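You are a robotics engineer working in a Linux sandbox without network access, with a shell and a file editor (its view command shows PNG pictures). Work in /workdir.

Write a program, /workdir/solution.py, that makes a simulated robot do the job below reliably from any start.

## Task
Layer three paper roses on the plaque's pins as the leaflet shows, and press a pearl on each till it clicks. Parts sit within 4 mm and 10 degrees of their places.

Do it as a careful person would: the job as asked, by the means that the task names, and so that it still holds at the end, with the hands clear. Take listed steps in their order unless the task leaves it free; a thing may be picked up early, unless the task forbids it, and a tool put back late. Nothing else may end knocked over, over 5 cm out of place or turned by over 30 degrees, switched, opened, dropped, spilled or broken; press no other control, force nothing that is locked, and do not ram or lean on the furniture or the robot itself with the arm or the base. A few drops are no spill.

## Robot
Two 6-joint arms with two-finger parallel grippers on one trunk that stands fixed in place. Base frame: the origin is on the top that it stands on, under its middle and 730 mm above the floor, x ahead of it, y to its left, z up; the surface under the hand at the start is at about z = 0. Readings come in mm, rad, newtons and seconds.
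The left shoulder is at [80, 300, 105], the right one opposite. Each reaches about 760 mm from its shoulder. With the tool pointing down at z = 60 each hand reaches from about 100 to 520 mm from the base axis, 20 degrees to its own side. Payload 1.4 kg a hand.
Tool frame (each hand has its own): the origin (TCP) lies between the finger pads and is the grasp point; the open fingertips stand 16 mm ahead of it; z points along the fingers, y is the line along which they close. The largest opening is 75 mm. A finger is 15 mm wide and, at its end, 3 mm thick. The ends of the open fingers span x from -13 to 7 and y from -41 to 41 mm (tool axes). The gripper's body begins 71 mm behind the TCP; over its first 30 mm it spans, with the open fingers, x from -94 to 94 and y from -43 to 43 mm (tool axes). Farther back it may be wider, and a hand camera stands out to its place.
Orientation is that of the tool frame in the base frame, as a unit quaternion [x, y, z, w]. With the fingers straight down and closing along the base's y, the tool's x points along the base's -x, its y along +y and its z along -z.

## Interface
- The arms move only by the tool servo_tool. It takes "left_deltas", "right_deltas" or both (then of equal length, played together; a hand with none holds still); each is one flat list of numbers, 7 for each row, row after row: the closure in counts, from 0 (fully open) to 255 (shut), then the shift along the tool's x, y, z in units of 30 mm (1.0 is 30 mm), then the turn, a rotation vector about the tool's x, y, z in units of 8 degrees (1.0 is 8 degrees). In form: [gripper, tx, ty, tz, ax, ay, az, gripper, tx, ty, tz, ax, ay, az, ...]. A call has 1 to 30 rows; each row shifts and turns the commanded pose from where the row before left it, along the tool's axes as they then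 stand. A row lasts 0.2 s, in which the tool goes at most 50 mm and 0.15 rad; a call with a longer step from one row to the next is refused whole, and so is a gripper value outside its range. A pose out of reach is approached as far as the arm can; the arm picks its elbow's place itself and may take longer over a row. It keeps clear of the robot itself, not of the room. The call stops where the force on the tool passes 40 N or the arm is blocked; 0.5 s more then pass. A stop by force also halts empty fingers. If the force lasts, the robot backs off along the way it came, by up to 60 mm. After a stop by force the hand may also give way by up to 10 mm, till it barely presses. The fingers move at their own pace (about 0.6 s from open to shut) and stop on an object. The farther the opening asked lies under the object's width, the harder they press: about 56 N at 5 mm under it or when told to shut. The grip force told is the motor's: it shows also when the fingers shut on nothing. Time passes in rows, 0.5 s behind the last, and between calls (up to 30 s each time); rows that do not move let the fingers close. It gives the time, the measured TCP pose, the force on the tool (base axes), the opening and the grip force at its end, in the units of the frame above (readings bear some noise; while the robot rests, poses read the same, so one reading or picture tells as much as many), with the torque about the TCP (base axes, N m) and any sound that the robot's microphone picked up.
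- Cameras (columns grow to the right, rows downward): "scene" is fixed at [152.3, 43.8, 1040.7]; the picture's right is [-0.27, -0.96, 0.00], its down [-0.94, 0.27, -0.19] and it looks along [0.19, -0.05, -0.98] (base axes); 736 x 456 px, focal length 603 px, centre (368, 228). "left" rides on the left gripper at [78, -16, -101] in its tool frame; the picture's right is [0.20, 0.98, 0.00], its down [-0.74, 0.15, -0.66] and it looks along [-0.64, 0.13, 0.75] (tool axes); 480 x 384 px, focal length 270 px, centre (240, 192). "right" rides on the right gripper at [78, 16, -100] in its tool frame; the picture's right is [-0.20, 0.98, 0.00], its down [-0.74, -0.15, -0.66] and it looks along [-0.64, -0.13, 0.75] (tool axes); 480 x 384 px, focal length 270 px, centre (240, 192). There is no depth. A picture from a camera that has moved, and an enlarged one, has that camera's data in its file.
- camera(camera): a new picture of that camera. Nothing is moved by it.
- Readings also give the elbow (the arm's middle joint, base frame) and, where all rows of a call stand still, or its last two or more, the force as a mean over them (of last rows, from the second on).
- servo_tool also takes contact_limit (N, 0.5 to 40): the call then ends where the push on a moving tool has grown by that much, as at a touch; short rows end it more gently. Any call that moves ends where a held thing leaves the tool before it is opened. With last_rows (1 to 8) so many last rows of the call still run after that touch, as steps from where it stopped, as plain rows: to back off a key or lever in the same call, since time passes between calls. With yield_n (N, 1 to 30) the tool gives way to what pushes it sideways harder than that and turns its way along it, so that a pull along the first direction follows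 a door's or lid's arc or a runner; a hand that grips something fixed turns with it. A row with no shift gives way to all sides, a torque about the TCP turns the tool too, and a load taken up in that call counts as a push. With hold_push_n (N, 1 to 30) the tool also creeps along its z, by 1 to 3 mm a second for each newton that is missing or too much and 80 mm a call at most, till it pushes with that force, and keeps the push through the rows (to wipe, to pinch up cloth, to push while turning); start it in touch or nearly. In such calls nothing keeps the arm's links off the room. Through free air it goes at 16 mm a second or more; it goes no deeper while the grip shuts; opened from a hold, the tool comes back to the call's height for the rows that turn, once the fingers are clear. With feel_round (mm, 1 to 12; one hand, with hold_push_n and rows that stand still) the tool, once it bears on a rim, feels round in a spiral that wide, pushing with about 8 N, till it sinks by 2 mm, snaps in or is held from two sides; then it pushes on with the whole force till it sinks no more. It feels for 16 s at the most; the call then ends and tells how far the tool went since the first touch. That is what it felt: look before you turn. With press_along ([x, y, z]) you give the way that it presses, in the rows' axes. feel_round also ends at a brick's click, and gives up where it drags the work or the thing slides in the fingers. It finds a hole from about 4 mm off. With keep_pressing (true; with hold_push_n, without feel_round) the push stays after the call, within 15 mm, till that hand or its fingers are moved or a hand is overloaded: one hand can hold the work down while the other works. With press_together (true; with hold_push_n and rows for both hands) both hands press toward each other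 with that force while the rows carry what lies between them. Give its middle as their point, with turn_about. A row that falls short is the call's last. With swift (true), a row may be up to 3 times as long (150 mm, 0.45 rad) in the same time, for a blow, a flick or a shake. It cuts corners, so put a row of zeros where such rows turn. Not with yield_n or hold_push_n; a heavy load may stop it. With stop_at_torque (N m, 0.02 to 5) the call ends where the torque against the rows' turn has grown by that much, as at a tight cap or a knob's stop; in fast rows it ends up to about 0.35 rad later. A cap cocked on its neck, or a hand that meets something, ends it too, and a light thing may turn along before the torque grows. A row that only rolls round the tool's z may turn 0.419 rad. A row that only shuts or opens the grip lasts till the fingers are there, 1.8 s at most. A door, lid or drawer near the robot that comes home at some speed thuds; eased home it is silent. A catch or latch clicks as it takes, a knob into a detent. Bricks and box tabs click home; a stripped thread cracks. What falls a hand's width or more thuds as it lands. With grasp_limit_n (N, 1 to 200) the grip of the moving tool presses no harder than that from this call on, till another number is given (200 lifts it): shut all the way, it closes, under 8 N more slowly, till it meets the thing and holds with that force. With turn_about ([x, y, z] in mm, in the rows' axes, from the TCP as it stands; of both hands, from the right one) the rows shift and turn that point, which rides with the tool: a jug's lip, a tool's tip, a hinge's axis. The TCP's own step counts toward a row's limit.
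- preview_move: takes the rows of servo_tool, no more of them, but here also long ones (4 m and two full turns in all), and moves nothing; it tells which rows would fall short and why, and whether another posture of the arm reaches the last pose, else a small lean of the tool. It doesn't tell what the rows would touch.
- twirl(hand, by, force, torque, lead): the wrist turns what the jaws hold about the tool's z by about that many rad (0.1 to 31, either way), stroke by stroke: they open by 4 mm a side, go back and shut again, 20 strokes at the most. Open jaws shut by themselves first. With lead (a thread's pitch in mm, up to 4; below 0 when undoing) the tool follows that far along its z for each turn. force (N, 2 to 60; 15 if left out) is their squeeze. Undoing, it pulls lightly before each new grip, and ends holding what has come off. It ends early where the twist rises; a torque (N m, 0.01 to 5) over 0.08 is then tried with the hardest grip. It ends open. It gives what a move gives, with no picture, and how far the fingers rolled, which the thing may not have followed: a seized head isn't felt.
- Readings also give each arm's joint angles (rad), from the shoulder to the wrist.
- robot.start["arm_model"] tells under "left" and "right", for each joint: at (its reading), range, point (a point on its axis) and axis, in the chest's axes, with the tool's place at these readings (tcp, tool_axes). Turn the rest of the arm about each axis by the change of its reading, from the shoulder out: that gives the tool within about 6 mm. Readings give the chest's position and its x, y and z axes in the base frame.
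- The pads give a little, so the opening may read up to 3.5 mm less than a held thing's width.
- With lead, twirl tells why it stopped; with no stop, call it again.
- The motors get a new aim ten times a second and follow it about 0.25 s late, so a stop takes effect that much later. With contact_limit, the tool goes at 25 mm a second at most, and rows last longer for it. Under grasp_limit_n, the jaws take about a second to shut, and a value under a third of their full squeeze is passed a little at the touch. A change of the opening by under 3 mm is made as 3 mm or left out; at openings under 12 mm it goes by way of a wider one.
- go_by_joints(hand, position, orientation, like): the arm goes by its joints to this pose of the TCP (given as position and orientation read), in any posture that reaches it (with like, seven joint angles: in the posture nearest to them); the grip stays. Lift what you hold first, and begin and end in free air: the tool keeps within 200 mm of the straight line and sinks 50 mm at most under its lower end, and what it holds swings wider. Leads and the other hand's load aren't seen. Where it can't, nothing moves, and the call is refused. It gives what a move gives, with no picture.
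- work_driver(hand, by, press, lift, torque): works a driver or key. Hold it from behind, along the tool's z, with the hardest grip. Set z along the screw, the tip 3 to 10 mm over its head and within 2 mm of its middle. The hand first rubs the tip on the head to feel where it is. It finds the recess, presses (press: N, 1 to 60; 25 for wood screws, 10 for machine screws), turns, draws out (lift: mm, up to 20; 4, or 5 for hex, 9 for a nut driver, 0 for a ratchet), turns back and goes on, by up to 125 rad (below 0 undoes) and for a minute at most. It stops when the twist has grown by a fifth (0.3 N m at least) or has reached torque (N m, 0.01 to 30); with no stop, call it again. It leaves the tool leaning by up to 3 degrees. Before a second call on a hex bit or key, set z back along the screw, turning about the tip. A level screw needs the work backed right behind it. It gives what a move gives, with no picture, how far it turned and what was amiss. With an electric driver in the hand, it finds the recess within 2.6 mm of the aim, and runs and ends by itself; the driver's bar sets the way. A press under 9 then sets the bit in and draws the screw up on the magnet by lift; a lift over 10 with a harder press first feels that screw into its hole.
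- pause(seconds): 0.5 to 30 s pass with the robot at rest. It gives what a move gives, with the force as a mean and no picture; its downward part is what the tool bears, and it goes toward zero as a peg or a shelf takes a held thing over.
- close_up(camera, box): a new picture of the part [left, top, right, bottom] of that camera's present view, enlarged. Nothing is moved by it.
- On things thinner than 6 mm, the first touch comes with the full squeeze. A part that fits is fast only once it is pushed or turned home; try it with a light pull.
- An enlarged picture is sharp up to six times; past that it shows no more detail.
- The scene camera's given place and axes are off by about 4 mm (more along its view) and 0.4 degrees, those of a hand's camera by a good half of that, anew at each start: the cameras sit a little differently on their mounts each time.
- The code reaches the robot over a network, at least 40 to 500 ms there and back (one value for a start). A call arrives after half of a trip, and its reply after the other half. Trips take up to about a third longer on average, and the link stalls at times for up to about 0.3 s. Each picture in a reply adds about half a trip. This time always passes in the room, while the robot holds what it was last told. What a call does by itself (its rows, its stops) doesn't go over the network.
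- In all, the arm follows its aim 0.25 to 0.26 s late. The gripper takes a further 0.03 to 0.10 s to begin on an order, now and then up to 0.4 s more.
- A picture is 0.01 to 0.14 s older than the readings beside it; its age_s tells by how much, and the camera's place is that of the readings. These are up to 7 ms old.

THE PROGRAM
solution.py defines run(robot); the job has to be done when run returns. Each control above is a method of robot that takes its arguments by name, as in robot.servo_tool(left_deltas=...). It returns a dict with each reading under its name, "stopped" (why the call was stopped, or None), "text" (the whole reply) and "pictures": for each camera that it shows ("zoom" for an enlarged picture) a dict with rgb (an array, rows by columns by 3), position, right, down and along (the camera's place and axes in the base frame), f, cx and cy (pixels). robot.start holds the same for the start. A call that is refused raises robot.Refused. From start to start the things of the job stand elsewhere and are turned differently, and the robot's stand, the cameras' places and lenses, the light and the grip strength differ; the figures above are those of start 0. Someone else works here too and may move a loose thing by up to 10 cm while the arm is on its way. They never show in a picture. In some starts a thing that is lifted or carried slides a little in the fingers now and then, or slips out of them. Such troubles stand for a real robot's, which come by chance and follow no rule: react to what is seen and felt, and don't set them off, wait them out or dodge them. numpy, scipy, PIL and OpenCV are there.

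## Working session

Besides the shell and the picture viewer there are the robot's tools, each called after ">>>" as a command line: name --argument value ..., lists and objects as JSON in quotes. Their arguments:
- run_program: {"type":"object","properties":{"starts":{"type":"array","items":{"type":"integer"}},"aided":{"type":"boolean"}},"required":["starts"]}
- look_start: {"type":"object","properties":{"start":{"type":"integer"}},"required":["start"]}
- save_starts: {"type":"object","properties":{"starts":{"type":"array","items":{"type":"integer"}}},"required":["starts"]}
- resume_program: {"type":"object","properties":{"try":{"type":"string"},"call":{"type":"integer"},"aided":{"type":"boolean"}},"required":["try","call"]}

Start 0 reads:
clock: 0.0
left_position: [397.7, 294.0, 113.1]
left_orientation: [-0.004, 1.0, -0.006, -0.005]
left_contact_force: [-0.2, -0.6, 0.1]
left_moment: [-0.01, -0.03, 0.02]
left_opening: 75.1
left_grip_force: 0.0
left_joint angles: [0.009, 0.438, 0.0, 1.337, 1.375, 1.559, 0.019]
left_elbow: [192.0, 298.9, 344.0]
right_position: [398.4, -293.6, 121.5]
right_orientation: [0.003, 1.0, 0.005, -0.009]
right_contact_force: [-0.2, 0.0, -0.1]
right_moment: [-0.02, 0.03, 0.01]
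right_opening: 75.1
right_grip_force: 0.0
right_joint angles: [0.01, 0.45, 0.0, 1.288, 1.419, 1.559, 0.016]
right_elbow: [195.1, -298.8, 342.9]
chest position: [-0.1, 0.0, 105.0]
chest axes: [[1.0, 0.0, 0.0], [0.0, 1.0, 0.0], [0.0, 0.0, 1.0]]
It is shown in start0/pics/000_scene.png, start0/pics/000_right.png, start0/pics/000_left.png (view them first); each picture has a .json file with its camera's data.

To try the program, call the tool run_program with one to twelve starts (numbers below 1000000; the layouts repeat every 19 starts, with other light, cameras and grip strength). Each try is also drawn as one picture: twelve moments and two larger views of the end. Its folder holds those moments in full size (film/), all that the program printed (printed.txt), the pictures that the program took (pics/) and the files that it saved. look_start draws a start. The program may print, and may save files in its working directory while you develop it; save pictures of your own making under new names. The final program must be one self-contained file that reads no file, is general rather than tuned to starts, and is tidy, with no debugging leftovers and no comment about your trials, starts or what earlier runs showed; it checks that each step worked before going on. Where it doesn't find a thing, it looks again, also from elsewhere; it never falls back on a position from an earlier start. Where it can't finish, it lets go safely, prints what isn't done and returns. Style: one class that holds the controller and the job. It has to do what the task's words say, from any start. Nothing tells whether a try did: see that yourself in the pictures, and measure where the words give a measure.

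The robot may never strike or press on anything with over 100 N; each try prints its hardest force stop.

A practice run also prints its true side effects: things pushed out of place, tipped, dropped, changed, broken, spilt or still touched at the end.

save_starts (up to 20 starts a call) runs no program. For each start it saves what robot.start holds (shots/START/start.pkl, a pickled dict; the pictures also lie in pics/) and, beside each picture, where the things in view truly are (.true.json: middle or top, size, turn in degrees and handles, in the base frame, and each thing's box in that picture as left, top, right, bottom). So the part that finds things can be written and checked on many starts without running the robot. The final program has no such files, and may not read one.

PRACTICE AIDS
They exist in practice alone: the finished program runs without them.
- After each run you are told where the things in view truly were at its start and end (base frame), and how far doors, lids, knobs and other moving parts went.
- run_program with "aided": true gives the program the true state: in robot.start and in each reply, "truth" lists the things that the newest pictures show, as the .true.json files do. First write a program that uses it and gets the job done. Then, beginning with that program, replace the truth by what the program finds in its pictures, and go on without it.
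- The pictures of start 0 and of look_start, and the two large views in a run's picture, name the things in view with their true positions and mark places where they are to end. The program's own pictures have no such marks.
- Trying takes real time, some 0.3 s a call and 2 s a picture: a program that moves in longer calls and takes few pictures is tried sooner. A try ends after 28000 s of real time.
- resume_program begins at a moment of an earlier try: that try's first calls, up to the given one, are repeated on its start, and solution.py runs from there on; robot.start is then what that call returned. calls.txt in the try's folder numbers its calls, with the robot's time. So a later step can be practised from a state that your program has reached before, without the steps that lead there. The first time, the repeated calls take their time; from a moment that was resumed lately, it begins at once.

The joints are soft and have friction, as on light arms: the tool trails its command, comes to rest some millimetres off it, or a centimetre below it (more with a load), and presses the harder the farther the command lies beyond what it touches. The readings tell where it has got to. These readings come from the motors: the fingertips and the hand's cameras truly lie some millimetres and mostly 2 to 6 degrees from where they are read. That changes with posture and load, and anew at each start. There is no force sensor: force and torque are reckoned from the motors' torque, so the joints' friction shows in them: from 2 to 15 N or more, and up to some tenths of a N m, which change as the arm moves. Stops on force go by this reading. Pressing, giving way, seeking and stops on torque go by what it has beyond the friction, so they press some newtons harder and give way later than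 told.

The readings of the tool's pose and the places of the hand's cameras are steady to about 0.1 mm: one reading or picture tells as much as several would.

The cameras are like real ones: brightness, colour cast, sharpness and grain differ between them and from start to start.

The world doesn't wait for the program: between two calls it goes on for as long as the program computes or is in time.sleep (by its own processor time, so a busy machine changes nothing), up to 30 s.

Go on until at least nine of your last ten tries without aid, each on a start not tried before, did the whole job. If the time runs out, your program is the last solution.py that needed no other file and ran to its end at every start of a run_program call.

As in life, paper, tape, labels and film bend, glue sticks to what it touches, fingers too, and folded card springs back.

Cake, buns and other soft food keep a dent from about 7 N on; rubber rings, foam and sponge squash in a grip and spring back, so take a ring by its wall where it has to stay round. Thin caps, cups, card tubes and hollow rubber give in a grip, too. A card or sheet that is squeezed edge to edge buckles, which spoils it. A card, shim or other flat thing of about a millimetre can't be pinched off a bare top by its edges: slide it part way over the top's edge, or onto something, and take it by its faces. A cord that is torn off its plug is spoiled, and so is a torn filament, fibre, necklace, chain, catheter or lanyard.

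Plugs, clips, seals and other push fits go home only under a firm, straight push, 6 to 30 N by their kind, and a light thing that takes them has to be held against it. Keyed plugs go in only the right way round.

```bash
cd /workdir; ls -laR . | head -50; cat start0/pics/*.json; nproc; free -g; python3 -c "import cv2, scipy, numpy; print(cv2.__version__, scipy.__version__, numpy.__version__)"
```

```text
.:
total 16
drwxr-xr-x  4 agent agent 4096 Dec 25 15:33 .
drwxr-xr-x 22 root  root  4096 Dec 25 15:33 ..
drwxr-xr-x  2 agent agent 4096 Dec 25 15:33 pics
drwxr-xr-x  3 agent agent 4096 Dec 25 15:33 start0

./pics:
total 8
drwxr-xr-x 2 agent agent 4096 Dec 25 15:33 .
drwxr-xr-x 4 agent agent 4096 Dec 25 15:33 ..

./start0:
total 12
drwxr-xr-x 3 agent agent 4096 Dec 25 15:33 .
drwxr-xr-x 4 agent agent 4096 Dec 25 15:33 ..
drwxr-xr-x 2 agent agent 4096 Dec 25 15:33 pics

./start0/pics:
total 972
drwxr-xr-x 2 agent agent   4096 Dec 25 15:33 .
drwxr-xr-x 3 agent agent   4096 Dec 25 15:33 ..
-rw-r--r-- 1 agent agent    194 Jan  1  1970 000_left.json
-rw-r--r-- 1 agent agent 262944 Jan  1  1970 000_left.png
-rw-r--r-- 1 agent agent    195 Jan  1  1970 000_right.json
-rw-r--r-- 1 agent agent 227241 Jan  1  1970 000_right.png
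-rw-r--r-- 1 agent agent    195 Jan  1  1970 000_scene.json
-rw-r--r-- 1 agent agent 478468 Jan  1  1970 000_scene.png
{"position": [321.2, 277.9, 214.8], "right": [-0.2113, 0.9773, -0.0099], "down": [0.7449, 0.1675, 0.6457], "along": [0.6327, 0.1291, -0.7635], "f": 270.1, "cx": 240.0, "cy": 192.0, "age_s": 0.1}{"position": [322.7, -278.1, 224.0], "right": [0.2091, 0.9779, 0.0072], "down": [0.7491, -0.165, 0.6416], "along": [0.6286, -0.1288, -0.767], "f": 270.1, "cx": 240.0, "cy": 192.0, "age_s": 0.095}{"position": [152.3, 43.8, 1040.7], "right": [-0.2715, -0.9624, 0.0], "down": [-0.944, 0.2663, -0.1948], "along": [0.1875, -0.0529, -0.9808], "f": 603.2, "cx": 368.0, "cy": 228.0, "age_s": 0.125}2
               total        used        free      shared  buff/cache   available
Mem:               3           0           3           0           0           3
Swap:              0           0           0
4.12.0 1.16.1 2.3.5
```

View /workdir/start0/pics/000_scene.png

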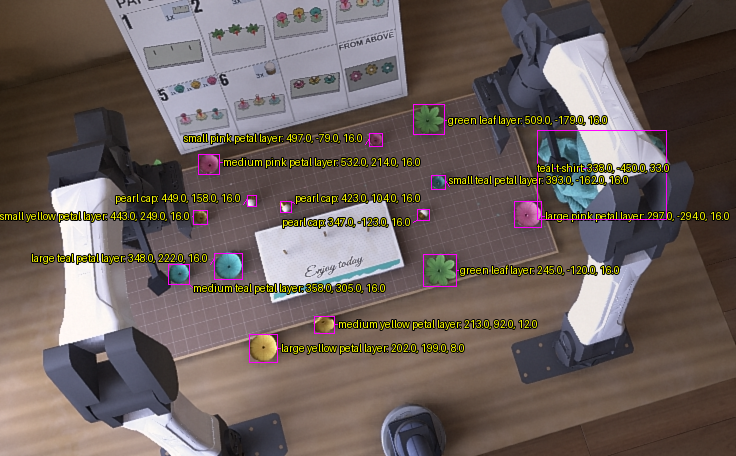

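View /workdir/start0/pics/000_left.png

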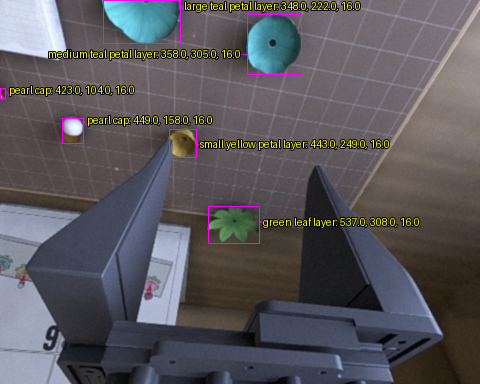

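View /workdir/start0/pics/000_right.png

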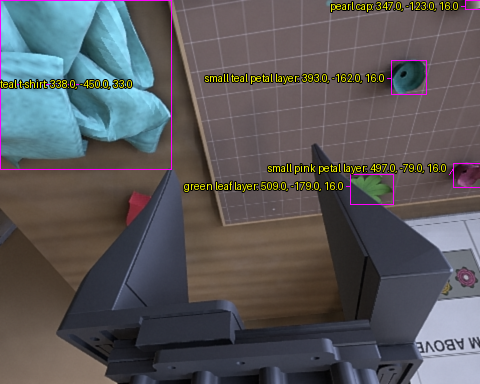

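>>> save_starts --starts '[0,1,2,3,4,5,6,7,8,9,10,11,12,13,14,15,16,17,18]'

```text
shots/0: start.pkl, pics/000_scene.true.json, pics/000_right.true.json, pics/000_left.true.json
shots/1: start.pkl, pics/000_scene.true.json, pics/000_right.true.json, pics/000_left.true.json
shots/2: start.pkl, pics/000_scene.true.json, pics/000_right.true.json, pics/000_left.true.json
shots/3: start.pkl, pics/000_scene.true.json, pics/000_right.true.json, pics/000_left.true.json
shots/4: start.pkl, pics/000_scene.true.json, pics/000_right.true.json, pics/000_left.true.json
shots/5: start.pkl, pics/000_scene.true.json, pics/000_right.true.json, pics/000_left.true.json
shots/6: start.pkl, pics/000_scene.true.json, pics/000_right.true.json, pics/000_left.true.json
shots/7: start.pkl, pics/000_scene.true.json, pics/000_right.true.json, pics/000_left.true.json
shots/8: start.pkl, pics/000_scene.true.json, pics/000_right.true.json, pics/000_left.true.json
shots/9: start.pkl, pics/000_scene.true.json, pics/000_right.true.json, pics/000_left.true.json
shots/10: start.pkl, pics/000_scene.true.json, pics/000_right.true.json, pics/000_left.true.json
shots/11: start.pkl, pics/000_scene.true.json, pics/000_right.true.json, pics/000_left.true.json
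shots/12: start.pkl, pics/000_scene.true.json, pics/000_right.true.json, pics/000_left.true.json
shots/13: start.pkl, pics/000_scene.true.json, pics/000_right.true.json, pics/000_left.true.json
shots/14: start.pkl, pics/000_scene.true.json, pics/000_right.true.json, pics/000_left.true.json
shots/15: start.pkl, pics/000_scene.true.json, pics/000_right.true.json, pics/000_left.true.json
shots/16: start.pkl, pics/000_scene.true.json, pics/000_right.true.json, pics/000_left.true.json
shots/17: start.pkl, pics/000_scene.true.json, pics/000_right.true.json, pics/000_left.true.json
shots/18: start.pkl, pics/000_scene.true.json, pics/000_right.true.json, pics/000_left.true.json
```

```bash
cd /workdir; ls shots/0 shots/0/pics; python3 -c "
import json
for e in json.load(open('shots/0/pics/000_scene.true.json')) if isinstance(json.load(open('shots/0/pics/000_scene.true.json')),list) else [json.load(open('shots/0/pics/000_scene.true.json'))]: print(e)
import pickle
s=pickle.load(open('shots/0/start.pkl','rb'))
for k,v in s.items():
    if k!='pictures': print(k,v)
print({k:{a:(b.shape if hasattr(b,'shape') else b) for a,b in v.items()} for k,v in s['pictures'].items()})
"
```

```text
shots/0:
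pics
start.pkl

shots/0/pics:
000_left.json
000_left.png
000_left.true.json
000_right.json
000_right.png
000_right.true.json
000_scene.json
000_scene.png
000_scene.true.json
{'time_s': 0.0, 'things': [{'name': 'green leaf layer', 'centre': [537.0, 308.0, 16.0], 'size': [58.0, 58.0, 14.0], 'yaw': 82.0, 'tilt': 0, 'foot_top_z': [9.0, 23.0]}, {'name': 'green leaf layer', 'centre': [245.0, -120.0, 16.0], 'size': [58.0, 58.0, 14.0], 'yaw': -76.0, 'tilt': 0, 'foot_top_z': [9.0, 23.0], 'box': [423, 254, 456, 286]}, {'name': 'green leaf layer', 'centre': [509.0, -179.0, 16.0], 'size': [58.0, 58.0, 14.0], 'yaw': 47.0, 'tilt': 0, 'foot_top_z': [9.0, 23.0], 'box': [413, 104, 444, 134]}, {'name': 'large pink petal layer', 'centre': [297.0, -294.0, 16.0], 'size': [47.0, 47.0, 14.0], 'yaw': -161.0, 'tilt': 0, 'foot_top_z': [9.0, 23.0], 'box': [514, 201, 541, 227]}, {'name': 'large yellow petal layer', 'centre': [202.0, 199.0, 8.0], 'size': [47.0, 47.0, 14.0], 'yaw': -14.0, 'tilt': 5, 'foot_top_z': [-2.0, 17.0], 'box': [249, 334, 277, 362]}, {'name': 'large teal petal layer', 'centre': [348.0, 222.0, 16.0], 'size': [47.0, 47.0, 14.0], 'yaw': -129.0, 'tilt': 0, 'foot_top_z': [9.0, 23.0], 'box': [214, 253, 242, 279]}, {'name': 'medium pink petal layer', 'centre': [532.0, 214.0, 16.0], 'size': [36.0, 36.0, 14.0], 'yaw': -20.0, 'tilt': 0, 'foot_top_z': [9.0, 23.0], 'box': [198, 154, 219, 174]}, {'name': 'medium yellow petal layer', 'centre': [213.0, 92.0, 12.0], 'size': [36.0, 36.0, 14.0], 'yaw': -54.0, 'tilt': 51, 'foot_top_z': [-12.0, 36.0], 'box': [314, 316, 334, 333]}, {'name': 'medium teal petal layer', 'centre': [358.0, 305.0, 16.0], 'size': [36.0, 36.0, 14.0], 'yaw': 12.0, 'tilt': 0, 'foot_top_z': [9.0, 23.0], 'box': [168, 264, 189, 284]}, {'name': 'small pink petal layer', 'centre':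 [497.0, -79.0, 16.0], 'size': [25.0, 25.0, 14.0], 'yaw': -170.0, 'tilt': 0, 'foot_top_z': [9.0, 23.0], 'box': [369, 133, 382, 146]}, {'name': 'small yellow petal layer', 'centre': [443.0, 249.0, 16.0], 'size': [25.0, 25.0, 14.0], 'yaw': 72.0, 'tilt': 0, 'foot_top_z': [9.0, 23.0], 'box': [193, 210, 207, 224]}, {'name': 'small teal petal layer', 'centre': [393.0, -162.0, 16.0], 'size': [25.0, 25.0, 14.0], 'yaw': 145.0, 'tilt': 0, 'foot_top_z': [9.0, 23.0], 'box': [431, 175, 445, 189]}, {'name': 'pearl cap', 'centre': [449.0, 158.0, 16.0], 'size': [14.0, 14.0, 18.0], 'yaw': -16.0, 'tilt': 89, 'foot_top_z': [9.0, 23.0], 'box': [247, 195, 256, 206]}, {'name': 'pearl cap', 'centre': [347.0, -123.0, 16.0], 'size': [14.0, 14.0, 18.0], 'yaw': 122.0, 'tilt': 89, 'foot_top_z': [9.0, 23.0], 'box': [417, 209, 429, 220]}, {'name': 'pearl cap', 'centre': [423.0, 104.0, 16.0], 'size': [14.0, 14.0, 18.0], 'yaw': 19.0, 'tilt': 89, 'foot_top_z': [9.0, 23.0], 'box': [280, 201, 291, 212]}, {'name': 'teal t-shirt', 'centre': [338.0, -450.0, 33.0], 'corners': [[226.0, -414.0, 12.0], [321.0, -529.0, 70.0], [432.0, -509.0, 4.0], [403.0, -351.0, 11.0]], 'top_z': 104.0, 'own_corners': [[259.0, -397.0, 2.0], [434.0, -377.0, 5.0], [405.0, -445.0, 1.0], [316.0, -453.0, 1.0]], 'lies_open': 0.18, 'neck': [402.0, -467.0, 2.0], 'box': [537, 130, 666, 219]}]}
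stopped None
text clock: 0.0
left_position: [397.7, 294.0, 113.1]
left_orientation: [-0.004, 1.0, -0.006, -0.005]
left_contact_force: [-0.2, -0.6, 0.1]
left_moment: [-0.01, -0.03, 0.02]
left_opening: 75.1
left_grip_force: 0.0
left_joint angles: [0.009, 0.438, 0.0, 1.337, 1.375, 1.559, 0.019]
left_elbow: [192.0, 298.9, 344.0]
right_position: [398.4, -293.6, 121.5]
right_orientation: [0.003, 1.0, 0.005, -0.009]
right_contact_force: [-0.2, 0.0, -0.1]
right_moment: [-0.02, 0.03, 0.01]
right_opening: 75.1
right_grip_force: 0.0
right_joint angles: [0.01, 0.45, 0.0, 1.288, 1.419, 1.559, 0.016]
right_elbow: [195.1, -298.8, 342.9]
chest position: [-0.1, 0.0, 105.0]
chest axes: [[1.0, 0.0, 0.0], [0.0, 1.0, 0.0], [0.0, 0.0, 1.0]]
clock 0.0
left_position [397.7, 294.0, 113.1]
left_orientation [-0.004, 1.0, -0.006, -0.005]
left_contact_force [-0.2, -0.6, 0.1]
left_moment [-0.01, -0.03, 0.02]
left_opening 75.1
left_grip_force 0.0
left_joint angles [0.009, 0.438, 0.0, 1.337, 1.375, 1.559, 0.019]
left_elbow [192.0, 298.9, 344.0]
right_position [398.4, -293.6, 121.5]
right_orientation [0.003, 1.0, 0.005, -0.009]
right_contact_force [-0.2, 0.0, -0.1]
right_moment [-0.02, 0.03, 0.01]
right_opening 75.1
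right_grip_force 0.0
right_joint angles [0.01, 0.45, 0.0, 1.288, 1.419, 1.559, 0.016]
right_elbow [195.1, -298.8, 342.9]
chest position [-0.1, 0.0, 105.0]
chest axes [[1.0, 0.0, 0.0], [0.0, 1.0, 0.0], [0.0, 0.0, 1.0]]
arm_model {'left': {'at': [0.00925, 0.4386, 0.0, 1.33779, 1.37584, 1.55823, 0.01885], 'range': [[-2.58309, 3.01942], [-1.53589, 2.05949], [0.0, 0.0], [0.03491, 3.05433], [-1.53589, 1.53589], [0.03491, 3.10669], [-2.05949, 2.05949]], 'point': [[60.0, 300.0, -40.9], [80.0, 299.8, 0.0], [80.0, 299.8, 0.0], [192.1, 298.8, 239.0], [444.2, 296.4, 247.8], [482.9, 296.1, 173.4], [443.0, 296.0, 138.5]], 'axis': [[0.0, 0.0, -1.0], [0.0092, 1.0, 0.0], [0.0, 0.0, 0.0], [0.0092, 1.0, 0.0], [0.0092, 1.0, 0.0], [0.9999, -0.0092, -0.0105], [0.0106, 0.0124, 0.9999]], 'slides': [False, False, False, False, False, False, False], 'tcp': [397.7, 294.0, 8.0], 'tool_axes': [[-0.9999, -0.0096, 0.0107], [-0.0097, 0.9999, -0.0123], [-0.0106, -0.0124, -0.9999]]}, 'right': {'at': [0.01047, 0.45047, 0.0, 1.28805, 1.41948, 1.55945, 0.01588], 'range': [[-2.58309, 3.01942], [-1.53589, 2.05949], [0.0, 0.0], [0.03491, 3.05433], [-1.53589, 1.53589], [0.03491, 3.10669], [-2.05949, 2.05949]], 'point': [[60.0, -300.0, -40.9], [80.0, -299.8, 0.0], [80.0, -299.8, 0.0], [194.9, -298.6, 237.7], [446.5, -295.9, 255.9], [484.8, -295.5, 181.3], [444.7, -295.5, 146.7]], 'axis': [[0.0, 0.0, 1.0], [-0.0106, 0.9999, 0.0], [0.0, 0.0, 0.0], [-0.0106, 0.9999, 0.0], [-0.0106, 0.9999, 0.0], [-0.9998, -0.0106, 0.0164], [-0.0166, 0.0112, -0.9998]], 'slides': [False, False, False, False, False, False, False], 'tcp': [398.5, -293.8, 16.4], 'tool_axes': [[-0.9999, 0.0053, 0.0166], [0.0054, 0.9999, 0.0111], [-0.0166, 0.0112, -0.9998]]}}
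{'scene': {'position': (3,), 'right': (3,), 'down': (3,), 'along': (3,), 'f': 603.2, 'cx': 368.0, 'cy': 228.0, 'age_s': 0.125, 'rgb': (456, 736, 3)}, 'right': {'position': (3,), 'right': (3,), 'down': (3,), 'along': (3,), 'f': 270.1, 'cx': 240.0, 'cy': 192.0, 'age_s': 0.095, 'rgb': (384, 480, 3)}, 'left': {'position': (3,), 'right': (3,), 'down': (3,), 'along': (3,), 'f': 270.1, 'cx': 240.0, 'cy': 192.0, 'age_s': 0.1, 'rgb': (384, 480, 3)}}
```

```bash
cd /workdir; mkdir -p tmp; python3 -c "
import pickle, numpy as np
from PIL import Image
ims=[pickle.load(open(f'shots/{i}/start.pkl','rb'))['pictures']['scene']['rgb'] for i in range(19)]
ims.append(ims[0]*0)
for k in range(5):
    a=np.vstack([np.hstack(ims[4*k:4*k+2]),np.hstack(ims[4*k+2:4*k+4])])
    Image.fromarray(a).save(f'tmp/sc{k}.png')
"
```

```text
(no output)
```

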